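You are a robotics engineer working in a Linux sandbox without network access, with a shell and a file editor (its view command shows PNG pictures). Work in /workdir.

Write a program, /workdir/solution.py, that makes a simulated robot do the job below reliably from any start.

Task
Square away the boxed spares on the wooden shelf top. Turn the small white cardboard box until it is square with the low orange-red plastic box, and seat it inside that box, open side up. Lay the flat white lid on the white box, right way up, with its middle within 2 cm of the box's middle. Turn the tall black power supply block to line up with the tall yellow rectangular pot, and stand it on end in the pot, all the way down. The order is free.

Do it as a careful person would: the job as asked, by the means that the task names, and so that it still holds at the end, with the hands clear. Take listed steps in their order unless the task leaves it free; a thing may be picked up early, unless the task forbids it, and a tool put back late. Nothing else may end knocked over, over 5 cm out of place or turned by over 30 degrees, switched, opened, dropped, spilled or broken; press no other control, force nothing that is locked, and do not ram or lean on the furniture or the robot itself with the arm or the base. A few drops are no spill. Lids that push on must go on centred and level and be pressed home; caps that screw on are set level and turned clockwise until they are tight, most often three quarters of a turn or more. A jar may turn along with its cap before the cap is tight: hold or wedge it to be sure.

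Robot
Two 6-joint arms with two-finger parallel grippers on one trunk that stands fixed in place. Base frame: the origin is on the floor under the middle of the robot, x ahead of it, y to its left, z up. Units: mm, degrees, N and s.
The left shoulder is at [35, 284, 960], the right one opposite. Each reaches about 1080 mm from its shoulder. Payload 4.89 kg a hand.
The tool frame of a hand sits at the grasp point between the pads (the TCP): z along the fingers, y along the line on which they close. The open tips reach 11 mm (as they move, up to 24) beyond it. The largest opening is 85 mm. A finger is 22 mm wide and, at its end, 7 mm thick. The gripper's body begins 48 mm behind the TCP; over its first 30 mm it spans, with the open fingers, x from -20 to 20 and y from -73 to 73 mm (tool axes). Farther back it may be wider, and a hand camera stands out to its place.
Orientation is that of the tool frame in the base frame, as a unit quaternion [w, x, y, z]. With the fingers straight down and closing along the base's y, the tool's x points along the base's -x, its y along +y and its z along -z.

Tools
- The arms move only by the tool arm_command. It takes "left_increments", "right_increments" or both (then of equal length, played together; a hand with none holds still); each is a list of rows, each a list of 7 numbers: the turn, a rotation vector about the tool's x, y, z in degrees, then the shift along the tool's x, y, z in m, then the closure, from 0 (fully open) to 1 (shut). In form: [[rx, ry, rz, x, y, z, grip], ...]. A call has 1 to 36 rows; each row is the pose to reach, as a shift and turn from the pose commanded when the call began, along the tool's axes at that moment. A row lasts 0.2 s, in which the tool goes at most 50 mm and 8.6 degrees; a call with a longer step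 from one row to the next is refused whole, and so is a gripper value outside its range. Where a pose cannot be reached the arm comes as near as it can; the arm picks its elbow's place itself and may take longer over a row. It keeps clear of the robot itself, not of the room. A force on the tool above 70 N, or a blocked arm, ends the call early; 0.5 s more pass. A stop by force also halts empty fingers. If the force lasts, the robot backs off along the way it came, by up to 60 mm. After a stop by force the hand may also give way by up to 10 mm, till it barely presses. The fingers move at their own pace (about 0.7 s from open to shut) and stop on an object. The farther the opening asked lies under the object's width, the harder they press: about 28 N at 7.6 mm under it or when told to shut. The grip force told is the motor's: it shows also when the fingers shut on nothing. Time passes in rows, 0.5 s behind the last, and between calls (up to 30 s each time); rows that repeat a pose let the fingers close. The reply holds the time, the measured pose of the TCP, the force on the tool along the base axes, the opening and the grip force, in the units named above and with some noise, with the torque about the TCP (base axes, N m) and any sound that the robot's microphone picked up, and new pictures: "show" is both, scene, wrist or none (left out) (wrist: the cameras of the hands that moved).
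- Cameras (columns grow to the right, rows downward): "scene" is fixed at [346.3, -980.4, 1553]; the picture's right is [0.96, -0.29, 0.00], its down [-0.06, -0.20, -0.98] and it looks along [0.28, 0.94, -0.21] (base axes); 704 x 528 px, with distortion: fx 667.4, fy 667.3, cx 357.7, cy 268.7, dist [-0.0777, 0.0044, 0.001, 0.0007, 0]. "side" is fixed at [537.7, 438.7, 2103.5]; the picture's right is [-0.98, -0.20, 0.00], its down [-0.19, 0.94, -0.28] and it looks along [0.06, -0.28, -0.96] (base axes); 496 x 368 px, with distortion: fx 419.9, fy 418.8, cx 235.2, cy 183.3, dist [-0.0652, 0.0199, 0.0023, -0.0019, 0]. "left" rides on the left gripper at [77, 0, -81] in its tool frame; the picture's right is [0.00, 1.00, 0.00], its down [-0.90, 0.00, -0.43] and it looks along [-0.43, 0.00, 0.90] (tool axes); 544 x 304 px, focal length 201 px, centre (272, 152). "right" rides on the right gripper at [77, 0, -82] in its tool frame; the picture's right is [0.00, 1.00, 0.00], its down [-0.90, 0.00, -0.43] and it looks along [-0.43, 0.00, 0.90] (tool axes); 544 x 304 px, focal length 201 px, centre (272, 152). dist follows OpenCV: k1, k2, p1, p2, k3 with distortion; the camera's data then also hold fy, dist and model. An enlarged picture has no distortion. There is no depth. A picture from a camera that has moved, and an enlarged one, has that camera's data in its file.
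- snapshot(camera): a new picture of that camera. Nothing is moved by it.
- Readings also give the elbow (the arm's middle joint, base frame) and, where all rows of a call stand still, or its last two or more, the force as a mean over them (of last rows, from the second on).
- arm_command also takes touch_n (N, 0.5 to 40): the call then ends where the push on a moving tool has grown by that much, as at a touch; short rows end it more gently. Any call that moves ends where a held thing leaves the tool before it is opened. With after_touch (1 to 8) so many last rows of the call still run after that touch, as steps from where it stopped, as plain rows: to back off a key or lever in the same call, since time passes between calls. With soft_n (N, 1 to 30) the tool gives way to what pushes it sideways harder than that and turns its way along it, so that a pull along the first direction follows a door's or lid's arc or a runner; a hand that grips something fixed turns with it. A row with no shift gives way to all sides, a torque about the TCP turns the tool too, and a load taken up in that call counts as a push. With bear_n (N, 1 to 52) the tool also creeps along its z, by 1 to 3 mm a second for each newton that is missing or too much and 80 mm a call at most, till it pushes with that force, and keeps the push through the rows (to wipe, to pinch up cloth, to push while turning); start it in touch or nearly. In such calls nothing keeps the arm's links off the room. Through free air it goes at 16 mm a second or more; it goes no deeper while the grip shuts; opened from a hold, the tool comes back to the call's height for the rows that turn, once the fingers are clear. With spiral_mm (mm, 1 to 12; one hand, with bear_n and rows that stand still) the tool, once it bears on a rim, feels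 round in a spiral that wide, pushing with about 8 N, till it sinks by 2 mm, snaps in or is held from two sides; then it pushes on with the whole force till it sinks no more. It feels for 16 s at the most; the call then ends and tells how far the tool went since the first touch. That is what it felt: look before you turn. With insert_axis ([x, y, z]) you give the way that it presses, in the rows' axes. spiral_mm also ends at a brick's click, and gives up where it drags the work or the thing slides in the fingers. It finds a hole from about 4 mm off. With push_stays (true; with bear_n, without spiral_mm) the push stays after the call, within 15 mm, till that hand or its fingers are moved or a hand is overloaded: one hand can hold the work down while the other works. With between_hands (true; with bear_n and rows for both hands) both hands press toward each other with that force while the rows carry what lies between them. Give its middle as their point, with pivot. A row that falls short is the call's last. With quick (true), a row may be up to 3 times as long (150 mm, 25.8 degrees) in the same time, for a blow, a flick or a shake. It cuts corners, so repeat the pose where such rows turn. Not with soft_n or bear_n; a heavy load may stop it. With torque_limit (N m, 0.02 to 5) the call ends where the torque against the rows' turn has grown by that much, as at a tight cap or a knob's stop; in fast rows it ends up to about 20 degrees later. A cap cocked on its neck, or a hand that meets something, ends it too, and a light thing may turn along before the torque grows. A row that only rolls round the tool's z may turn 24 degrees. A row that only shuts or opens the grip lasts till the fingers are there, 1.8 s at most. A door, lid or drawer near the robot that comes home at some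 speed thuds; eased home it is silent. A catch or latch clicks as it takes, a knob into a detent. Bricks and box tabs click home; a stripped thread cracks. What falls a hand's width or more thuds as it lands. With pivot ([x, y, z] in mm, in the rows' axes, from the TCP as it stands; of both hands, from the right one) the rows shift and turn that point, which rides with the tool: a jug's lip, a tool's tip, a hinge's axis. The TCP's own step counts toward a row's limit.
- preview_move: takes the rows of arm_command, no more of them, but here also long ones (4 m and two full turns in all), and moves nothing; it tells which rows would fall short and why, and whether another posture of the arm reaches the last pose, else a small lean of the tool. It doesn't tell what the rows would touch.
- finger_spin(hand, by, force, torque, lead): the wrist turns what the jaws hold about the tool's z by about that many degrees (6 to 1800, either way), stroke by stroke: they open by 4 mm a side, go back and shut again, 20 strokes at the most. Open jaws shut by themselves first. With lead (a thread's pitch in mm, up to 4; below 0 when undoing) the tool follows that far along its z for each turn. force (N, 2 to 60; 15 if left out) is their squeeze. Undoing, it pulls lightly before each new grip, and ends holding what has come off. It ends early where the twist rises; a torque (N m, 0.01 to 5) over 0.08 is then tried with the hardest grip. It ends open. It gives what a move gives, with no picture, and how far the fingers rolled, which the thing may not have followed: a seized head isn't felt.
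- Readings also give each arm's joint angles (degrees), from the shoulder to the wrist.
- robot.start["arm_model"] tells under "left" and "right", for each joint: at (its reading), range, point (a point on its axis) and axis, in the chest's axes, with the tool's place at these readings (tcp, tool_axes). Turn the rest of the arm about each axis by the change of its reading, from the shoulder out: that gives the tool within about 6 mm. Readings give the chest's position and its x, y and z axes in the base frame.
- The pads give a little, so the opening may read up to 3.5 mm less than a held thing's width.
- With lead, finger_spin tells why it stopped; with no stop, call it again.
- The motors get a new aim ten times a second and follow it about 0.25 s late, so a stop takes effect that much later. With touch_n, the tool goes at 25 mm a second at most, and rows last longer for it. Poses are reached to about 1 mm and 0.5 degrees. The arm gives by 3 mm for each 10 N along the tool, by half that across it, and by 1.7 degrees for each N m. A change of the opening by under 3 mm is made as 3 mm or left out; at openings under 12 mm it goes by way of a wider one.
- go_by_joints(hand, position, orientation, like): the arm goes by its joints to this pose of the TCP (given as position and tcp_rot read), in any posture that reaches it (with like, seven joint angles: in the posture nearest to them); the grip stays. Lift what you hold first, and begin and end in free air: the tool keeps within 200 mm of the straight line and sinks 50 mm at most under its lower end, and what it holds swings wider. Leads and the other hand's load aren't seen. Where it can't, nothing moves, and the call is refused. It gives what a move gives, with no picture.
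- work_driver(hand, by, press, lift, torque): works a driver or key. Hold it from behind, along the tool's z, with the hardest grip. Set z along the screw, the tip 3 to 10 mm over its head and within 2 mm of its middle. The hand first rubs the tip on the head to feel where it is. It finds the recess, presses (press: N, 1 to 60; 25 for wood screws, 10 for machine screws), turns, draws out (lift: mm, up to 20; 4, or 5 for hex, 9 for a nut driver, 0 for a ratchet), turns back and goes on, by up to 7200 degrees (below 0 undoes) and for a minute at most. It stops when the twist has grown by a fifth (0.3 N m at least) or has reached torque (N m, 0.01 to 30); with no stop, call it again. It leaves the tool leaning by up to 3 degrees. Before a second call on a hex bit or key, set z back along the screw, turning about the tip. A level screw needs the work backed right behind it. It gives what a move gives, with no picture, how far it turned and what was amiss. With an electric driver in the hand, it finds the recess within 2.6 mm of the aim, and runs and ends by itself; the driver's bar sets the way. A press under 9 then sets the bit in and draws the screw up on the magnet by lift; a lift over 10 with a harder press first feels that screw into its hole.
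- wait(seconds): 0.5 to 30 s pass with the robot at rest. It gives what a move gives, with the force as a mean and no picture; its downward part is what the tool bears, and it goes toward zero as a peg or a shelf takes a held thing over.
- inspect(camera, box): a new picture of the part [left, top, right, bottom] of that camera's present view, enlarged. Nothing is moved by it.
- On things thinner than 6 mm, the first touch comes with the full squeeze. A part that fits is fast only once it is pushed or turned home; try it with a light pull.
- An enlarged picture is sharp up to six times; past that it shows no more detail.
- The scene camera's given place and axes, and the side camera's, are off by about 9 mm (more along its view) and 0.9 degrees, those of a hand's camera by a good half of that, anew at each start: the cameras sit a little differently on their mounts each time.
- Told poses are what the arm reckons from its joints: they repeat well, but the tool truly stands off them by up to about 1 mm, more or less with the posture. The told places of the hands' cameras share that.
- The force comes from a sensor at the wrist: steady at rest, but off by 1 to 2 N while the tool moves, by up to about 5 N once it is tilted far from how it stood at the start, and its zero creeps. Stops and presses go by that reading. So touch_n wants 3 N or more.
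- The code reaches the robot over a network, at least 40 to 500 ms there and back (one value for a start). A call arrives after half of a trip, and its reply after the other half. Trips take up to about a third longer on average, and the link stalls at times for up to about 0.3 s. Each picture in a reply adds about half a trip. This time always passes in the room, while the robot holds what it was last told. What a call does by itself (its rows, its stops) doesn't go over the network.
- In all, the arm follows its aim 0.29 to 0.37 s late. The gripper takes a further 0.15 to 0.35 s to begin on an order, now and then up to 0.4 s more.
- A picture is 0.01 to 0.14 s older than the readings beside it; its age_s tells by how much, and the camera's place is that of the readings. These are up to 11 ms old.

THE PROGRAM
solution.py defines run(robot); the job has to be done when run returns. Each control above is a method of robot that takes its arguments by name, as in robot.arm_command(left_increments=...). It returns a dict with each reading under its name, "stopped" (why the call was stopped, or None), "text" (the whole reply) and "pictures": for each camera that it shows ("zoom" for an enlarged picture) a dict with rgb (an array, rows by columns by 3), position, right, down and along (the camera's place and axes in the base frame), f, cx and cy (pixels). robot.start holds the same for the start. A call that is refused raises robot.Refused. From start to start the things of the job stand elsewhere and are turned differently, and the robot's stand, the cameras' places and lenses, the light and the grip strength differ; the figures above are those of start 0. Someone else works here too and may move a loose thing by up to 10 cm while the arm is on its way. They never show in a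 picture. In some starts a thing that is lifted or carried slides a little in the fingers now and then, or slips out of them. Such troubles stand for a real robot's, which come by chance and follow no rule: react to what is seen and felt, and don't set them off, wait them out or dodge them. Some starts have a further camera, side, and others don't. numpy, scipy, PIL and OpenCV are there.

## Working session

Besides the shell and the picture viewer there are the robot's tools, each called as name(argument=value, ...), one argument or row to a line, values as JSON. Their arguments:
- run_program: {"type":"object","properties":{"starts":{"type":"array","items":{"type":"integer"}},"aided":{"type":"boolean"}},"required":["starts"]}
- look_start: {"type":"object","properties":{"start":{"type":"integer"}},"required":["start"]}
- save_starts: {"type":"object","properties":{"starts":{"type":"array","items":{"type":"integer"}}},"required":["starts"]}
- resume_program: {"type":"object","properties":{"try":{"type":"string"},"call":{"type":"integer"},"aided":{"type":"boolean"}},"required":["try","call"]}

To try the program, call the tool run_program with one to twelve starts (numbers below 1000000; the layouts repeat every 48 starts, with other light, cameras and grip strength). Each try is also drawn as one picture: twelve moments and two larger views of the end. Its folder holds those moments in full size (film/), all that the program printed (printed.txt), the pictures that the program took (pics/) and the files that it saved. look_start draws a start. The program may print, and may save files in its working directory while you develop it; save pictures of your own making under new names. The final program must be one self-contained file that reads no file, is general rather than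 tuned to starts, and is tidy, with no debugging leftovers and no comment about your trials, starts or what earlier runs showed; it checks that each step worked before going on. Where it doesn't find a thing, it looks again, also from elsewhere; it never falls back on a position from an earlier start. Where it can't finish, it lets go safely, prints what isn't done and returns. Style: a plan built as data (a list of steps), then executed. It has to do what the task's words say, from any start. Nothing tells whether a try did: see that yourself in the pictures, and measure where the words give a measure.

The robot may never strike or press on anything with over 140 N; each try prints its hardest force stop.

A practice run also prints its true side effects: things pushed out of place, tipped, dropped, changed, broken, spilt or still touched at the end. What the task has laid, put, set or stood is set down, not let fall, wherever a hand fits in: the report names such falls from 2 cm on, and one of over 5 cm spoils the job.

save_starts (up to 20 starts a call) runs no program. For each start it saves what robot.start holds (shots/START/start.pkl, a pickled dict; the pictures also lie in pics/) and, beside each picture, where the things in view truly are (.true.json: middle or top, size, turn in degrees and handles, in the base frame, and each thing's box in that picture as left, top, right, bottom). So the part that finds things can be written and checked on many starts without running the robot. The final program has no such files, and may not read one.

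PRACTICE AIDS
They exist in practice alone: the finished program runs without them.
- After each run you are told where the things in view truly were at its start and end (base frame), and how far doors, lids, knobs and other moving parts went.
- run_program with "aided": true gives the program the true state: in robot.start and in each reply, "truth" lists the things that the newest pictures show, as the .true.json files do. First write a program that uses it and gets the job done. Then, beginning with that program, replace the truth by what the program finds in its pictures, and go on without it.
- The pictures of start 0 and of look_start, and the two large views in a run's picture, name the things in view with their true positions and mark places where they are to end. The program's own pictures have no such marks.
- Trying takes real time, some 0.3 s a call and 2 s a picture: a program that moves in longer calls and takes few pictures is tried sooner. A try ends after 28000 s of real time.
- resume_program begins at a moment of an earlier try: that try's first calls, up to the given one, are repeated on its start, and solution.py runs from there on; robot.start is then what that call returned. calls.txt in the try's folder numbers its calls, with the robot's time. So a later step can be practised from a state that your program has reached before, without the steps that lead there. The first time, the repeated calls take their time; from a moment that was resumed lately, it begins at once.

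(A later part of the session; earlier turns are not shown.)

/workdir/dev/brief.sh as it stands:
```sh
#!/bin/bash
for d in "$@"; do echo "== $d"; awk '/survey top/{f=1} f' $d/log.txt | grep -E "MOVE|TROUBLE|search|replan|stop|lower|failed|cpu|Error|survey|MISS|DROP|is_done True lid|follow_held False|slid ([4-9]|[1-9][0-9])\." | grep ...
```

run_program(
  starts=[117,118,119,120,121,122,123,124],
  aided=true,
)

```text
start 117: the program ran to its end; ended at 494 s after 325 calls; force stops 0; side effects: none; picture: runs/044_start117/film.png
truly, at the start (base frame, mm): small box middle [536.0, 147.0, 1142.0], turned -56.0 degrees; orange case top [646.0, 49.0, 1104.0], turned -138.0 degrees; small box lid middle [598.0, 317.0, 1105.0], turned 15.0 degrees; spare power supply middle [718.0, -122.0, 1197.0], turned -17.0 degrees; yellow case top [845.0, -25.0, 1104.0], turned 47.0 degrees; plastic box middle [646.0, 49.0, 1127.0], turned -138.0 degrees; storage pot middle [845.0, -25.0, 1165.0], turned 47.0 degrees; insulating tape middle [754.0, -89.0, 909.0], turned -45.0 degrees
truly, at the end (base frame, mm): small box middle [646.0, 50.0, 1146.0], turned -138.0 degrees; orange case top [646.0, 50.0, 1104.0], turned -138.0 degrees; small box lid middle [647.0, 49.0, 1186.0], turned 42.0 degrees; spare power supply middle [845.0, -25.0, 1201.0], turned -132.0 degrees; yellow case top [845.0, -25.0, 1104.0], turned 47.0 degrees
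lay the lid on the white box: the white lid is not seen as it was

start 118: the program ran to its end; ended at 427 s after 293 calls; force stops 0; side effects: none; picture: runs/044_start118/film.png
truly, at the start (base frame, mm): small box middle [718.0, 172.0, 1142.0], turned -46.0 degrees; orange case top [671.0, -40.0, 1104.0], turned -24.0 degrees; small box lid middle [611.0, 325.0, 1105.0], turned 15.0 degrees; spare power supply middle [783.0, -123.0, 1197.0], turned 132.0 degrees; yellow case top [874.0, 32.0, 1104.0], turned -45.0 degrees; plastic box middle [671.0, -40.0, 1127.0], turned -24.0 degrees
truly, at the end (base frame, mm): small box middle [671.0, -39.0, 1146.0], turned -24.0 degrees; orange case top [671.0, -40.0, 1104.0], turned -24.0 degrees; small box lid middle [671.0, -39.0, 1186.0], turned -24.0 degrees; spare power supply middle [875.0, 32.0, 1201.0], turned 135.0 degrees; yellow case top [874.0, 32.0, 1104.0], turned -45.0 degrees
lay the lid on the white box: the white lid is not seen as it was

start 119: the program ran to its end; ended at 441 s after 294 calls; force stops 0; side effects: none; picture: runs/044_start119/film.png
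truly, at the start (base frame, mm): small box middle [572.0, 169.0, 1142.0], turned -36.0 degrees; orange case top [696.0, 6.0, 1104.0], turned -141.0 degrees; small box lid middle [563.0, 382.0, 1105.0], turned 15.0 degrees; spare power supply middle [856.0, -127.0, 1197.0], turned -117.0 degrees; yellow case top [910.0, -3.0, 1104.0], turned -45.0 degrees; plastic box middle [696.0, 6.0, 1127.0], turned -141.0 degrees
truly, at the end (base frame, mm): small box middle [696.0, 6.0, 1146.0], turned 39.0 degrees; orange case top [696.0, 6.0, 1104.0], turned -141.0 degrees; small box lid middle [696.0, 6.0, 1186.0], turned 39.0 degrees; spare power supply middle [909.0, -3.0, 1201.0], turned -45.0 degrees; yellow case top [910.0, -3.0, 1104.0], turned -45.0 degrees

start 120: the program ran to its end; ended at 557 s after 383 calls; force stops 0; side effects: none; picture: runs/044_start120/film.png
truly, at the start (base frame, mm): small box middle [590.0, 142.0, 1142.0], turned 95.0 degrees; orange case top [824.0, 51.0, 1104.0], turned -88.0 degrees; small box lid middle [573.0, 328.0, 1105.0], turned 15.0 degrees; spare power supply middle [844.0, -198.0, 1197.0], turned 100.0 degrees; yellow case top [945.0, -38.0, 1104.0], turned -45.0 degrees
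truly, at the end (base frame, mm): small box middle [825.0, 51.0, 1146.0], turned 92.0 degrees; orange case top [824.0, 51.0, 1104.0], turned -88.0 degrees; small box lid middle [825.0, 51.0, 1186.0], turned 92.0 degrees; spare power supply middle [944.0, -36.0, 1201.0], turned 135.0 degrees; yellow case top [945.0, -38.0, 1104.0], turned -45.0 degrees
stand the power supply in the yellow pot: the power supply has slid too far in the fingers
stand the power supply in the yellow pot: the power supply has slid too far in the fingers
the right hand did not get there: stopped in row 3 (right hand): the held thing left the tool; the commanded pose is now the measured one
lay the lid on the white box: the white lid is not seen as it was

start 121: the program ran to its end; ended at 268 s after 277 calls; force stops 0; side effects: none; picture: runs/044_start121/film.png
truly, at the start (base frame, mm): small box middle [621.0, 146.0, 1142.0], turned 90.0 degrees; orange case top [692.0, -1.0, 1104.0], turned 176.0 degrees; small box lid middle [588.0, 296.0, 1105.0], turned 15.0 degrees; spare power supply middle [859.0, -153.0, 1197.0], turned -24.0 degrees; yellow case top [945.0, -38.0, 1104.0], turned -45.0 degrees; plastic box middle [692.0, -1.0, 1127.0], turned 176.0 degrees
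truly, at the end (base frame, mm): small box middle [691.0, 0.0, 1146.0], turned 176.0 degrees; orange case top [691.0, -1.0, 1104.0], turned 176.0 degrees; small box lid middle [692.0, 0.0, 1186.0], turned -3.0 degrees; spare power supply middle [944.0, -38.0, 1201.0], turned -45.0 degrees; yellow case top [945.0, -38.0, 1104.0], turned -45.0 degrees

start 122: the program ran to its end; ended at 327 s after 297 calls; force stops 0; side effects: none; picture: runs/044_start122/film.png
truly, at the start (base frame, mm): small box middle [617.0, 146.0, 1142.0], turned -80.0 degrees; orange case top [789.0, 98.0, 1104.0], turned 125.0 degrees; small box lid middle [641.0, 402.0, 1105.0], turned 15.0 degrees; spare power supply middle [894.0, -103.0, 1197.0], turned 94.0 degrees; yellow case top [945.0, 32.0, 1104.0], turned -45.0 degrees
truly, at the end (base frame, mm): small box middle [790.0, 98.0, 1146.0], turned -55.0 degrees; orange case top [789.0, 98.0, 1104.0], turned 124.0 degrees; small box lid middle [790.0, 98.0, 1186.0], turned -55.0 degrees; spare power supply middle [944.0, 32.0, 1201.0], turned 135.0 degrees; yellow case top [945.0, 32.0, 1104.0], turned -45.0 degrees
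seat the white box in the orange-red box: the white box is not seen as it was

start 123: the program ran to its end; ended at 341 s after 263 calls; force stops 0; side effects: none; picture: runs/044_start123/film.png
truly, at the start (base frame, mm): small box middle [566.0, 21.0, 1142.0], turned -6.0 degrees; orange case top [764.0, -45.0, 1104.0], turned -38.0 degrees; small box lid middle [627.0, 244.0, 1105.0], turned 15.0 degrees; spare power supply middle [776.0, -221.0, 1197.0], turned 145.0 degrees; yellow case top [868.0, -135.0, 1104.0], turned -45.0 degrees
truly, at the end (base frame, mm): small box middle [765.0, -44.0, 1146.0], turned -38.0 degrees; orange case top [764.0, -45.0, 1104.0], turned -38.0 degrees; small box lid middle [765.0, -44.0, 1186.0], turned -38.0 degrees; spare power supply middle [868.0, -136.0, 1201.0], turned 135.0 degrees; yellow case top [868.0, -135.0, 1104.0], turned -45.0 degrees

start 124: the program ran to its end; ended at 400 s after 349 calls; force stops 0; side effects: none; picture: runs/044_start124/film.png
truly, at the start (base frame, mm): small box middle [748.0, 118.0, 1142.0], turned -105.0 degrees; orange case top [814.0, -111.0, 1104.0], turned -125.0 degrees; small box lid middle [689.0, 266.0, 1105.0], turned 15.0 degrees; spare power supply middle [869.0, -278.0, 1197.0], turned 120.0 degrees
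truly, at the end (base frame, mm): small box middle [813.0, -112.0, 1146.0], turned -125.0 degrees; orange case top [813.0, -111.0, 1104.0], turned -125.0 degrees; small box lid middle [813.0, -113.0, 1186.0], turned 55.0 degrees; spare power supply middle [970.0, -185.0, 1201.0], turned 144.0 degrees
```

```bash
cd /workdir; W=190 dev/brief.sh runs/044_start120 runs/037_start100 | grep -v "lid\b.*search"; grep -h "aim failed" runs/04[34]*/log.txt | wc -l; for d in runs/04[34]*; do tail -1 $d/log.txt; done | tr '\n' ';'; rm -rf runs/04*/pics
```

```text
== runs/044_start120
#49 survey top 1100.0 t=92.5
MOVE lift block  tilt 0 pot r t85 b20 z164 l0 h154 e23 c7.3 allow 0
#75 follow_held True lrsdd block s0.90/273.0 d0.9(-0.4 0.2 -0.3) pot s0.89/337.0 d0.7(-0.4 0.1 -0.2) -> (-0.4 0.2 -0.3) slid 23.2 0.3
#75 carry TROUBLE the power supply has slid too far in the fingers
#76 replan r t85 b19 z187 l0 h22 e87 c7.3
#84 lower [-0.2 -0.   0.5]
MOVE lift block  tilt 0 pot r t85 b20 z164 l0 h154 e22 c7.4 allow 0
#113 follow_held True lrsdd block s0.88/270.0 d0.9(-0.6 0.3 -0.3) pot s0.90/339.0 d0.7(-0.6 0.2 -0.3) -> (-0.6 0.3 -0.3) slid 21.8 0.5
#113 carry TROUBLE the power supply has slid too far in the fingers
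#114 replan r t85 b18 z186 l0 h22 e87 c7.4
     #118 stop stopped in row 3 (right hand): the held thing left the tool; the commanded 
#118 carry TROUBLE the right hand did not get there: stopped in row 3 (right hand): the held thing left the tool; the commanded pose is now the measured one
MOVE lift block  tilt 0 pot r t85 b20 z164 l0 h154 e22 c7.4 allow 0
#147 follow_held True lrsdd block s0.89/298.0 d0.8(-0.0 0.2 0.1) pot s0.90/341.0 d0.7(-0.6 0.2 -0.2) -> (-0.0 0.2 0.1) slid 17.4 0.1
#147 replan r t85 b18 z181 l6 h159 e26 c7.4
#188 lower [-1.   1.8  1.7]
MOVE lift box  tilt 0 tray l t50 b0 z78 l0 h79 e23 c5.6 allow 24
#254 lower [ 0.1 -0.9 -0.8]
MOVE lift lid  tilt 0 None l t0 b0 z21 l0 h22 e84 c0.2 allow 16
#273 check MISS {'lid'} lrsd lid s0.22/246.0 d1.4(69.7 16.4 0.7) ev0.42 plugFalse
#273 approach TROUBLE the white lid is not seen as it was
#282 check MISS {'lid'} lrsdd lid s0.21/246.0 d1.7(68.0 16.9 0.6) box s0.90/91.0 d0.7(-0.8 -0.9 0.6) ev0.38 plugFalse
#288 check MISS {'lid'} lrsd lid s0.20/256.0 d1.6(71.0 17.8 0.6) ev0.40 plugFalse
#292 search lid 0.95 (-0.5 -0.6 0.6)
MOVE lift lid  tilt 0 box l t-55 b9 z22 l0 h36 e36 c12.1 allow 16
#362 lower [ 0.5 -0.2  0.9]
#369 is_done True lid true [0. 0. 0.] y0 t0 seen [ 0.2 -0.   0.2] t0.7
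#381 is_done True lid true [0. 0. 0.] y0 t0 seen [ 0.3 -0.1  0.1] t0.6
cpu 180 pics 265 rss 400
== runs/037_start100
#48 survey top 1099.4 t=82.6
MOVE lift block  tilt 0 pot r t85 b20 z164 l0 h154 e22 c7.4 allow 0
     #68 stop stopped in row 13 (right hand): the held thing left the tool; the commanded
#68 carry TROUBLE the right hand did not get there: stopped in row 13 (right hand): the held thing left the tool; the commanded pose is now the measured one
MOVE lift block  tilt 0 pot r t85 b20 z164 l0 h154 e24 c7.3 allow 0
#103 follow_held True lrs block s0.91/219.0 d1.0(0.1 -0.3 -0.1) pot s0.91/190.0 d0.8(-0.5 0.2 -1.4) -> (0.1 -0.3 -0.1) slid 4.6 0.4
#124 lower [-0.4  0.8  1.5]
MOVE lift box  tilt 0 tray r t40 b0 z79 l0 h79 e30 c3.9 allow 0
#138 check MISS {'box'} lrs box s0.03/198.0 d2.0(-66.1 22.4 -0.9)
#138 approach TROUBLE the white box is not seen as it was
#146 check MISS {'box'} lrss box s0.03/212.0 d2.5(-66.3 22.1 -0.9) tray s0.79/232.0 d1.0(0.1 -1.3 -1.3)
#151 check MISS {'box'} lrs box s0.02/275.0 d3.2(-65.5 24.8 -0.9)
#154 search box 0.90 (0.3 0.2 -0.9)
MOVE lift box  tilt 0 tray r t40 b0 z79 l0 h79 e30 c4.2 allow 0
#184 follow_held True lrss box s0.89/247.0 d0.8(-0.3 0.1 -1.6) tray s0.83/163.0 d0.8(0.7 -1.2 -1.5) -> (-0.3 0.1 -1.6) slid 6.6 2.7
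#184 replan r t37 b1 z87 l0 h79 e19 c4.2
#201 lower [0.8 0.1 4.8]
MOVE lift lid  tilt 0 box r t45 b50 z24 l0 h36 e31 c10.7 allow 0
#256 lower [-0.6 -0.1  5.5]
#262 is_done True lid true [-1.4  0.2  0. ] y0 t0 seen [-0.5  0.2  0.1] t0.3
#271 is_done True lid true [-1.4  0.2  0. ] y0 t0 seen [-0.4  0.2  0.2] t0.3
cpu 37 pics 173 rss 393
0
cpu 51 pics 215 rss 396;cpu 45 pics 198 rss 394;cpu 48 pics 213 rss 406;cpu 44 pics 198 rss 412;cpu 47 pics 177 rss 385;cpu 44 pics 208 rss 390;cpu 63 pics 220 rss 390;cpu 44 pics 180 rss 404;cpu 52 pics 222 rss 400;cpu 50 pics 209 rss 408;cpu 46 pics 212 rss 398;cpu 180 pics 265 rss 400;cpu 47 pics 197 rss 392;cpu 51 pics 209 rss 398;cpu 44 pics 184 rss 390;cpu 47 pics 252 rss 400;
```

run_program(
  starts=[125,126,127,128,129,130,131],
  aided=true,
)

```text
start 125: the program ran to its end; ended at 324 s after 317 calls; force stops 0; side effects: none; picture: runs/045_start125/film.png
truly, at the start (base frame, mm): small box middle [573.0, 128.0, 1142.0], turned -69.0 degrees; orange case top [775.0, 47.0, 1104.0], turned -63.0 degrees; small box lid middle [559.0, 366.0, 1105.0], turned 15.0 degrees; spare power supply middle [784.0, -169.0, 1197.0], turned -144.0 degrees; yellow case top [902.0, -45.0, 1104.0], turned -47.0 degrees
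truly, at the end (base frame, mm): small box middle [774.0, 46.0, 1146.0], turned -63.0 degrees; orange case top [775.0, 47.0, 1104.0], turned -63.0 degrees; small box lid middle [774.0, 46.0, 1186.0], turned -63.0 degrees; spare power supply middle [902.0, -44.0, 1201.0], turned -47.0 degrees; yellow case top [902.0, -45.0, 1104.0], turned -47.0 degrees

start 126: the program ran to its end; ended at 375 s after 259 calls; force stops 0; side effects: none; picture: runs/045_start126/film.png
truly, at the start (base frame, mm): small box middle [791.0, 89.0, 1142.0], turned -25.0 degrees; orange case top [800.0, -46.0, 1104.0], turned 9.0 degrees; small box lid middle [820.0, 229.0, 1105.0], turned -30.0 degrees; spare power supply middle [659.0, -39.0, 1197.0], turned -170.0 degrees; yellow case top [746.0, -228.0, 1104.0], turned 132.0 degrees; storage pot middle [746.0, -228.0, 1165.0], turned 132.0 degrees
truly, at the end (base frame, mm): small box middle [801.0, -46.0, 1146.0], turned 9.0 degrees; orange case top [800.0, -46.0, 1104.0], turned 9.0 degrees; small box lid middle [800.0, -46.0, 1186.0], turned 9.0 degrees; spare power supply middle [745.0, -228.0, 1201.0], turned 132.0 degrees; yellow case top [746.0, -228.0, 1104.0], turned 132.0 degrees

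start 127: the program ran to its end; ended at 515 s after 411 calls; force stops 0; side effects: none; picture: runs/045_start127/film.png
truly, at the start (base frame, mm): small box middle [531.0, -339.0, 1142.0], turned 58.0 degrees; orange case top [505.0, -505.0, 1104.0], turned -87.0 degrees; small box lid middle [739.0, -210.0, 1105.0], turned -30.0 degrees; spare power supply middle [372.0, -730.0, 1197.0], turned -106.0 degrees; yellow case top [540.0, -702.0, 1104.0], turned 81.0 degrees; plastic box middle [505.0, -505.0, 1127.0], turned -87.0 degrees
truly, at the end (base frame, mm): small box middle [505.0, -505.0, 1146.0], turned 93.0 degrees; orange case top [505.0, -505.0, 1104.0], turned -87.0 degrees; small box lid middle [505.0, -505.0, 1186.0], turned -87.0 degrees; spare power supply middle [540.0, -701.0, 1201.0], turned -98.0 degrees; plastic box middle [505.0, -505.0, 1127.0], turned -87.0 degrees; storage pot middle [540.0, -702.0, 1165.0], turned 81.0 degrees
stand the power supply in the yellow pot: the power supply has slid too far in the fingers
stand the power supply in the yellow pot: the power supply has slid too far in the fingers
seat the white box in the orange-red box: the white box is not seen as it was
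lay the lid on the white box: the right hand did not get there: stopped in row 8 (right hand): the held thing left the tool; the commanded pose is now the measured one

start 128: the program ran to its end; ended at 335 s after 301 calls; force stops 0; side effects: none; picture: runs/045_start128/film.png
truly, at the start (base frame, mm): small box middle [543.0, -346.0, 1142.0], turned 126.0 degrees; orange case top [509.0, -534.0, 1104.0], turned -26.0 degrees; small box lid middle [690.0, -162.0, 1105.0], turned -30.0 degrees; spare power supply middle [425.0, -715.0, 1197.0], turned -144.0 degrees; yellow case top [591.0, -695.0, 1104.0], turned -90.0 degrees; plastic box middle [509.0, -534.0, 1127.0], turned -26.0 degrees
truly, at the end (base frame, mm): small box middle [508.0, -534.0, 1146.0], turned -27.0 degrees; orange case top [509.0, -534.0, 1104.0], turned -26.0 degrees; small box lid middle [508.0, -534.0, 1186.0], turned -26.0 degrees; spare power supply middle [592.0, -697.0, 1201.0], turned -90.0 degrees; yellow case top [591.0, -695.0, 1104.0], turned -90.0 degrees; plastic box middle [509.0, -534.0, 1127.0], turned -26.0 degrees; storage pot middle [591.0, -695.0, 1165.0], turned -90.0 degrees
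lay the lid on the white box: the right hand did not get there: stopped in row 26 (right hand): the held thing left the tool; the commanded pose is now the measured one

start 129: the program ran to its end; ended at 286 s after 203 calls; force stops 0; side effects: none; picture: runs/045_start129/film.png
truly, at the start (base frame, mm): small box middle [566.0, 196.0, 1142.0], turned -33.0 degrees; orange case top [746.0, 91.0, 1104.0], turned -135.0 degrees; small box lid middle [527.0, 349.0, 1105.0], turned 15.0 degrees; spare power supply middle [757.0, -66.0, 1197.0], turned 5.0 degrees; yellow case top [910.0, -3.0, 1104.0], turned -45.0 degrees
truly, at the end (base frame, mm): small box middle [746.0, 91.0, 1146.0], turned 46.0 degrees; orange case top [746.0, 91.0, 1104.0], turned -135.0 degrees; small box lid middle [746.0, 91.0, 1186.0], turned 45.0 degrees; spare power supply middle [910.0, -3.0, 1201.0], turned -45.0 degrees; yellow case top [909.0, -3.0, 1104.0], turned -45.0 degrees

start 130: the program ran to its end; ended at 476 s after 357 calls; force stops 0; side effects: none; picture: runs/045_start130/film.png
truly, at the start (base frame, mm): small box middle [561.0, 151.0, 1142.0], turned -137.0 degrees; orange case top [742.0, 40.0, 1104.0], turned 30.0 degrees; small box lid middle [531.0, 374.0, 1105.0], turned 15.0 degrees; spare power supply middle [825.0, -93.0, 1197.0], turned -134.0 degrees; yellow case top [910.0, -3.0, 1104.0], turned -45.0 degrees
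truly, at the end (base frame, mm): small box middle [741.0, 40.0, 1146.0], turned -149.0 degrees; orange case top [742.0, 40.0, 1104.0], turned 30.0 degrees; small box lid middle [742.0, 40.0, 1186.0], turned 31.0 degrees; spare power supply middle [910.0, -2.0, 1201.0], turned -45.0 degrees; yellow case top [909.0, -3.0, 1104.0], turned -45.0 degrees
seat the white box in the orange-red box: the white box is not seen as it was

start 131: the program ran to its end; ended at 429 s after 316 calls; force stops 0; side effects: none; picture: runs/045_start131/film.png
truly, at the start (base frame, mm): small box middle [625.0, 161.0, 1142.0], turned 114.0 degrees; orange case top [723.0, -55.0, 1104.0], turned -131.0 degrees; small box lid middle [546.0, 284.0, 1105.0], turned 15.0 degrees; spare power supply middle [832.0, -150.0, 1197.0], turned 174.0 degrees; yellow case top [910.0, -3.0, 1104.0], turned -45.0 degrees; plastic box middle [723.0, -55.0, 1127.0], turned -131.0 degrees
truly, at the end (base frame, mm): small box middle [723.0, -55.0, 1146.0], turned 48.0 degrees; small box lid middle [722.0, -56.0, 1186.0], turned 48.0 degrees; spare power supply middle [910.0, -3.0, 1201.0], turned 135.0 degrees; yellow case top [910.0, -3.0, 1104.0], turned -45.0 degrees
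cannot find the white lid
```

```bash
cd /workdir; awk '/MOVE lift lid/{f=1} f' runs/045_start131/log.txt | grep -v follow_held | cut -c1-220; W=190 dev/brief.sh runs/045_start127 runs/045_start128
```

```text
MOVE lift lid  tilt 0 box r t25 b2 z24 l0 h36 e38 c2.8 allow 0
#169 check ok rsd lid s0.92/136.0 d0.7(-0.6 1.6 0.4 y0.1 t0.0/0) ev0.88 plugFalse
#172 check ok rs lid s0.81/108.0 d0.8(-0.7 1.5 0.5 y0.1 t0.0/0) ev0.76 plugFalse
     #207 stop stopped in row 12 (right hand): the force on the tool changed by as much as
#211 lower [-0.3 -0.1  3.5]
#218 check ok lrsd lid s0.88/229.0 d1.0(-0.1 1.0 0.5 y0.5 t0.4/0) box s0.60/26.0 d1.0(0.5 -0.8 0.5 y-2.0 t0.0/0) ev0.85 plugFalse
#218 is_done True lid true [-1.4  0.1  0. ] y0 t0 seen [-0.6  1.8  0. ] t0.4
#222 check ok lrsd block s0.67/129.0 d0.9(-1.0 1.8 0.6 y0.4 t0.0/0) pot s0.80/359.0 d0.8(-1.5 1.9 0.1 y0.6 t0.0/0)
#222 is_done True block true [0. 0. 0.] y0 t0 seen [ 0.2 -0.4  0. ] t0.0
#226 check ok lrsd box s0.67/26.0 d2.2(0.4 -1.0 0.5 y-2.0 t0.0/0) tray s0.86/210.0 d0.8(-0.9 0.7 -0.0 y-0.0 t0.0/0) lid s0.89/228.0 d0.9(-0.2 0.7 0.6 y0.4 t0.4/0) ev0.85 plugFalse
#226 is_done True box true [0. 0. 0.] y-1 t0 seen [-0.5 -2.1  0. ] t0.0
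#230 check MISS {'lid'} lrsd lid s0.88/228.0 d1.0(-0.1 0.9 0.6 y0.5 t0.6/0) box s0.61/21.0 d2.1(0.9 -1.8 0.5 y-3.5 t0.0/0) ev0.85 plugFalse
#236 check MISS {'lid'} lrsd lid s0.91/256.0 d0.8(-0.1 1.1 1.0 y0.6 t1.2/0) ev0.98 plugFalse
#240 search lid 0.45 (-17.0 16.5 9.0 y-0.2 t19.5/0)
#244 check MISS {'lid'} lrsd lid s0.40/169.0 d1.8(-16.1 16.5 8.3 y-2.0 t19.7/0) ev0.43 plugFalse
#250 search lid 0.44 (-17.4 14.9 3.8 y6.3 t23.5/0)
#254 check MISS {'lid'} lrsd lid s0.30/166.0 d1.7(-22.4 19.7 5.3 y3.4 t22.8/0) ev0.09 plugFalse
#260 search lid 0.51 (-16.7 14.2 5.1 y6.6 t23.1/0)
#264 check MISS {'lid'} lrsd lid s0.41/146.0 d1.6(-14.4 12.4 1.7 y6.9 t25.3/0) ev0.48 plugFalse
#270 search lid 0.46 (-16.8 14.1 5.9 y6.3 t21.7/0)
#274 check MISS {'lid'} lrsd lid s0.43/152.0 d1.5(-10.8 12.2 5.9 y-0.3 t21.8/0) ev0.94 plugFalse
#280 search lid 0.35 (-17.7 -6.0 14.3 y-20.7 t27.2/0)
#284 check MISS {'lid'} lrsd lid s0.38/172.0 d2.0(-15.0 -9.2 8.0 y-13.1 t19.8/0) ev0.98 plugFalse
#290 search lid 0.41 (-16.8 3.7 16.6 y1.3 t25.7/0)
#294 check MISS {'lid'} lrsd lid s0.34/256.0 d1.3(-9.4 4.6 12.4 y0.3 t16.3/0) ev0.78 plugFalse
#300 search lid 0.50 (-17.3 15.3 4.6 y5.9 t23.8/0)
#304 check MISS {'lid'} lrsd lid s0.38/138.0 d1.7(-13.3 12.7 -0.7 y5.8 t27.9/0) ev0.53 plugFalse
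#310 search lid 0.50 (-16.7 14.3 6.1 y5.6 t21.5/0)
#314 check MISS {'lid'} lrsd lid s0.45/153.0 d1.5(-10.7 11.8 5.8 y-0.1 t22.0/0) ev0.98 plugFalse
#314 find_again TROUBLE cannot find the white lid
#314 is_done TROUBLE cannot find the white lid
cpu 66 pics 227 rss 402
== runs/045_start127
#40 survey top 1099.9 t=77.0
MOVE lift block  tilt 0 pot r t15 b0 z173 l0 h154 e32 c1.8 allow 0
#65 follow_held True llrsdd block s0.14/423.0 d2.0(16.2 -4.9 19.2) pot s0.91/394.0 d0.7(-0.1 -0.6 -0.2) -> (0.4 -0.7 -0.5) slid 23.6 0.5
#65 carry TROUBLE the power supply has slid too far in the fingers
#66 replan r t15 b2 z197 l0 h22 e78 c1.8
#81 lower [0.3 0.2 0.1]
MOVE lift block  tilt 0 pot r t15 b0 z173 l0 h154 e33 c1.8 allow 0
#119 follow_held True lrssdd block s0.88/456.0 d0.8(0.3 -0.4 0.1) pot s0.93/395.0 d0.7(0.0 -1.0 -0.4) -> (0.3 -0.4 0.1) slid 41.9 0.9
#119 carry TROUBLE the power supply has slid too far in the fingers
#120 replan r t16 b2 z214 l0 h22 e51 c1.8
#130 lower [ 0.1  0.4 -0.1]
MOVE lift block  tilt 0 pot r t15 b0 z173 l0 h154 e32 c2.3 allow 0
#173 lower [0.1 0.5 1.1]
MOVE lift box  tilt 0 tray r t0 b0 z76 l0 h79 e76 c0.9 allow 0
#192 check MISS {'box'} lrsd box s0.01/320.0 d2.1(-7.2 -96.8 0.2)
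#192 approach TROUBLE the white box is not seen as it was
#201 check MISS {'box'} lrsdd box s0.03/307.0 d1.8(-6.0 -93.8 0.3) tray s0.94/273.0 d0.7(0.1 -1.3 -0.2)
#207 check MISS {'box'} lrsd box s0.02/381.0 d1.9(-5.5 -94.4 0.2)
#211 search box 0.83 (1.2 -1.1 0.3)
MOVE lift box  tilt 0 tray r t0 b0 z76 l0 h79 e76 c1.1 allow 0
#264 follow_held True lrsd box s0.95/280.0 d0.7(0.0 -0.6 -0.2) tray s0.91/183.0 d0.6(0.4 -1.5 -0.0) -> (0.0 -0.6 -0.2) slid 5.5 0.3
#264 replan r t0 b1 z82 l0 h79 e77 c1.1
#271 lower [-0.6  0.3  0.2]
MOVE lift lid  tilt 0 box r t0 b0 z21 l0 h36 e46 c2.1 allow 0
     #307 stop stopped in row 8 (right hand): the held thing left the tool; the commanded 
#307 carry TROUBLE the right hand did not get there: stopped in row 8 (right hand): the held thing left the tool; the commanded pose is now the measured one
#318 check MISS {'lid'} llrssdd lid s0.22/210.0 d2.6(-16.4 -16.2 0.3) box s0.87/125.0 d0.7(0.1 -0.9 0.4) ev0.40 plugFalse
#324 check MISS {'lid'} lrsd lid s0.21/256.0 d1.8(-16.6 -16.2 0.4) ev0.40 plugFalse
#328 search lid 0.96 (0.5 -0.8 0.3)
MOVE lift lid  tilt 0 box r t0 b0 z21 l0 h36 e68 c1.3 allow 0
#390 lower [-0.   0.1  4.7]
#397 is_done True lid true [0. 0. 0.] y0 t0 seen [-0.2 -0.1  0.2] t0.2
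#409 is_done True lid true [0. 0. 0.] y0 t0 seen [-0.2 -0.   0.3] t0.3
cpu 65 pics 286 rss 382
== runs/045_start128
#33 survey top 1100.6 t=61.0
MOVE lift block  tilt 0 pot r t25 b0 z177 l0 h154 e37 c2.1 allow 0
#97 lower [ 1.  -0.3  1.2]
MOVE lift box  tilt 0 tray r t35 b15 z79 l0 h79 e39 c5.8 allow 0
#158 follow_held True lrssd box s0.93/321.0 d0.7(0.8 0.1 0.8) tray s0.95/249.0 d0.6(0.5 -0.6 0.1) -> (0.8 0.1 0.8) slid 7.1 1.4
#158 replan r t36 b17 z86 l0 h79 e39 c5.8
#177 lower [-0.2 -0.1  0.3]
MOVE lift lid  tilt 0 box r t0 b0 z21 l0 h36 e37 c6.1 allow 0
     #209 stop stopped in row 26 (right hand): the held thing left the tool; the commanded
#209 carry TROUBLE the right hand did not get there: stopped in row 26 (right hand): the held thing left the tool; the commanded pose is now the measured one
MOVE lift lid  tilt 0 box r t15 b40 z24 l0 h36 e96 c6.8 allow 0
#280 lower [-0.2 -0.2  5. ]
#287 is_done True lid true [0. 0. 0.] y1 t0 seen [-0.8  0.2  0.3] t0.5
#299 is_done True lid true [0. 0. 0.] y1 t0 seen [-0.6  0.1 -0.1] t0.5
cpu 56 pics 209 rss 363
```

```bash
cd /workdir && ls dev dev/src && wc -l dev/lib.py && cat solution.py && cat dev/build.sh
```

```text
dev:
__pycache__
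brief.sh
build.sh
common.py
dbg.py
exp1.py
fallback1.py
lib.py
lint.py
m1.png
m2.png
mont.py
rec.py
replay.py
src
src_bak1
src_bak2
summ.py
surv.py
t.png
t.py
t2.png
t_acc.py
t_b79.py
t_cl.py
t_cl2.py
t_cl3.py
t_col.py
t_col2.py
t_det.py
t_ev.py
t_face.py
t_face2.py
t_flip.py
t_gap.py
t_ik.py
t_ik2.py
t_ov.py
t_plan.py
t_plan2.py
t_shape.py
t_slip.py
t_sp0.py
t_sp1.py
t_sp2.py
t_sp3.py
t_turn.py
t_view.py
tile.py
wrap.py

dev/src:
00_head.py
05_things.py
10_geom.py
20_arm.py
30_room.py
40_motion.py
45_views.py
50_view.py
55_fit.py
57_clutter.py
60_plan.py
70_eyes.py
80_job.py
2113 dev/lib.py
import sys; sys.path.insert(0,'/workdir/dev')
import dbg
from dbg import run
#!/bin/bash
cd /workdir; python - <<'PY'
import glob
open('dev/lib.py','w').write('\n\n\n'.join(open(f).read().strip('\n') for f in sorted(glob.glob('dev/src/*.py')))+'\n')
PY
```

```bash
cd /workdir && grep -n "through_wall\|LEAST_IN_VIEW\|def plausible\|def " dev/lib.py | head -250
```

```text
54:def pose(position=(0, 0, 0), rotation=None):
62:def turn(vector):
67:def turn_vector(rotation):
71:def upright(x, y, z, yaw):
75:def shifted(frame, shift):
79:def inverse(frame):
83:def place(frame, points):
87:def yaw_of(frame):
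91:def tilt_of(frame):
95:def wrap(angle, period=360):
99:def apart(a, b):
104:def line(a, b, step=20.0, step_turn=5.0):
114:def tool_pose(position, heading, tilt):
119:def box_distance(points, frame, size):
125:def signed_length(excess):
130:def dot(a, b):
134:def soft(value, low, high):
146:def tip_reach(opening):
151:def hand_spheres(opening):
168:    def __init__(self, start, hand):
198:    def _angles(self, tools):
218:    def joints(self, tools):
226:    def play(self, joints):
234:    def frames(self, joints):
246:    def tools(self, joints):
249:    def outreach(self, joints):
256:    def link_spheres(self, joints):
263:def carried(frames, spheres):
282:def skin(name):
293:    def __init__(self):
303:    def with_thing(self, name, frame):
309:    def upturned(self, name):
312:    def known(self, *but):
316:    def note_footprints(self):
322:    def shelf_margins(self, points):
326:    def clutter_gaps(self, spheres):
333:    def thing_gaps(self, spheres, skip=()):
341:    def top_gaps(self, spheres):
344:    def gaps(self, spheres, skip=()):
347:    def standing_room(self, name, frames):
352:    def arm_gaps(self, arm, joints, skip=()):
359:def whole_arm(arm, joints, opening=FULL_OPENING):
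365:def sphere_gaps(spheres, others):
372:def free_gaps(room, arm, joints, others):
383:def joint_line(a, b, step=3.0):
387:def free_path(room, arm, start, goal, others, margin=30):
391:    def clear(path):
397:    def length(stops):
425:    def __init__(self, robot, room):
431:    def tool(self, hand):
435:    def joints(self, hand):
438:    def opening(self, hand):
441:    def spheres(self, hand):
444:    def rest_of_robot(self, hand):
447:    def command(self, hand, poses, **options):
459:    def follow(self, hand, poses, pace=40.0, **options):
468:    def go(self, hand, poses, pace=40.0, **options):
475:    def travel(self, hand, goal):
485:    def set_jaws(self, hand, opening):
489:    def park(self, hand):
492:    def make_way(self, hand):
500:    def wait(self, seconds=0.5):
504:def other_hand(hand):
508:def paced(poses, pace):
530:def parking(arm):
536:def viewpoints(room, arm, target, others, wish, present, screens=MAST):
567:def wood_colour(rgb):
575:def colour_match(rgb, colour):
589:def camera_pose(picture):
597:    def __init__(self, camera, picture, spheres, told=None):
606:    def correct(self, error):
610:    def pixels(self, local):
622:    def project(self, points):
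625:    def inside(self, pixels, border=0):
628:    def sample(self, image, pixels):
632:    def _uncovered(self, spheres):
648:    def __init__(self, camera, picture, spheres, last_wood=WOOD):
670:def pinched(tool, frame):
678:def outline_corners(kind):
688:def behind_box(eye, points, frame, size, margin=0.0):
698:def outline(view, name, things, lid_upturned=False):
725:def find_edges(view, colour, pixels, normals, reach):
759:    def slot(camera):
762:    def apply(self, views):
776:def support_of(tally):
782:def fit_outlines(views, things, freedoms, calibration, reaches=FAR_REACHES, lid_upturned=False):
796:    def posed():
847:def likely_poses(views, name, others, plane, radius, count=4, sunk=0):
887:def rim_planes(name, frame):
895:def lid_face(views, things, grid):
908:def evenness(views, things):
916:def shows_plug(views, things):
940:def edge_volume(views, ground):
954:def find_spools(views, things, top):
979:def spool_distance(points, spools):
989:def clutter_distances(views, things, top):
997:def clutter_heights(views, things, spools, top):
1020:def edge_agreement(views, images, points):
1079:def open_width(name):
1083:def grip_spots(name, tilt):
1099:def grasps(name):
1117:def hold_depth(name, in_hand):
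1123:def possible_sag(name, in_hand):
1129:def seat(room, target):
1135:def holders(room, name, frame):
1142:def clear_height(room, name, frame, clearance):
1148:def stretch_gap(room, arm, others, name, tools, opening, grasp=None, beside=()):
1168:def gap_cost(gap):
1172:def posture_cost(arm, tools):
1178:def way_in(room, arm, others, name, tool, opening):
1195:def way_down(room, arm, others, name, grasp, goal):
1213:def carry_routes(start, end, count=150):
1218:    def via(share, level, turned, offset=(0, 0)):
1234:def route_cost(room, stops):
1244:def way_across(room, arm, others, name, grasp, first, last):
1261:def plan_delivery(room, arm, others, name, grasp, first, goal):
1273:def lifted(room, name, frame):
1277:def reach_costs(room, arm, name, frame):
1284:def both_ends(goal):
1288:def pinch_costs(room, name):
1299:def plan_picks(room, arms, name):
1310:def plan_move(room, arms, name, picks, goal, target, limit=np.inf, patience=20):
1331:def turns_over(grasp):
1336:def plan_turn_over(room, arms, name, picks, limit=np.inf):
1369:def parked_rest(idle_arm):
1374:def rest_spots(room, name, near):
1383:def plan_transfer(room, arms, name, target):
1387:    def finish(room, picks, limit, patience):
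1400:    def reaches(frame):
1423:def plan_slide(room, arms, style, name, opening, options):
1444:def plan_swivel(room, arms, name):
1458:def plan_drag(room, arms, name):
1485:def plan_next_move(room, arms, name, target, may_slide):
1506:LEAST_IN_VIEW = 40
1514:def mirrored(wish, hand):
1519:def middle(name, frame):
1523:def through_wall(points, container, frame):
1533:    def __init__(self, body):
1541:    def robot_spheres(self):
1544:    def view(self, camera, picture):
1550:    def snapshot(self, camera):
1553:    def close_ups(self, names, things, cameras=None):
1576:    def aim(self, hand, point, wish, others=None, screens=MAST):
1588:    def adopt(self, fit):
1593:    def survey(self):
1638:    def align_camera(self, view, hand_views, names):
1650:    def search(self, name, views, around, radius):
1666:        def best_of(tries):
1682:    def spot(self, name, views, around):
1689:    def stands_level(self, frame):
1692:    def settled(self, name, frame):
1700:    def plausible(self, name, things, views):
1706:        if name == "lid" and any(through_wall(points, other, things[other]) for other in things.keys() & NESTING[name]):
1717:    def check(self, guesses, resting):
1738:            if fit.in_view["box"] < LEAST_IN_VIEW or np.linalg.norm(off[:3, 3]) < 5 and tilt_of(off) < 4:
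1743:    def confirm(self, names, resting=STEADY):
1748:    def locate(self, names):
1751:    def find_again(self, names):
1778:    def catch_up(self, name):
1785:    def follow_held(self, hand, name, in_hand, target):
1808:        return inverse(room.things[name]) @ tool, target_seen or best.in_view[target] < LEAST_IN_VIEW
1811:def joined(boxes, box, shape):
1861:    def __init__(self, robot):
1870:    def is_done(self, step):
1878:    def perform(self, step):
1899:    def post_watch(self):
1909:    def approach(self):
1923:    def holds(self):
1926:    def grip(self):
1934:    def swivel(self):
1937:    def drag(self):
1943:    def lift(self):
1950:    def turn_over(self):
1956:    def review(self):
1978:    def replan(self, goals, target):
1993:    def carry(self):
2009:    def hover(self):
2013:    def line_up(self):
2019:    def touch_down(self, tools):
2030:    def ease_in(self, lid):
2037:    def lower(self):
2050:    def release(self):
2061:    def let_go(self):
2089:    def withdraw(self):
2097:def run(robot):
```

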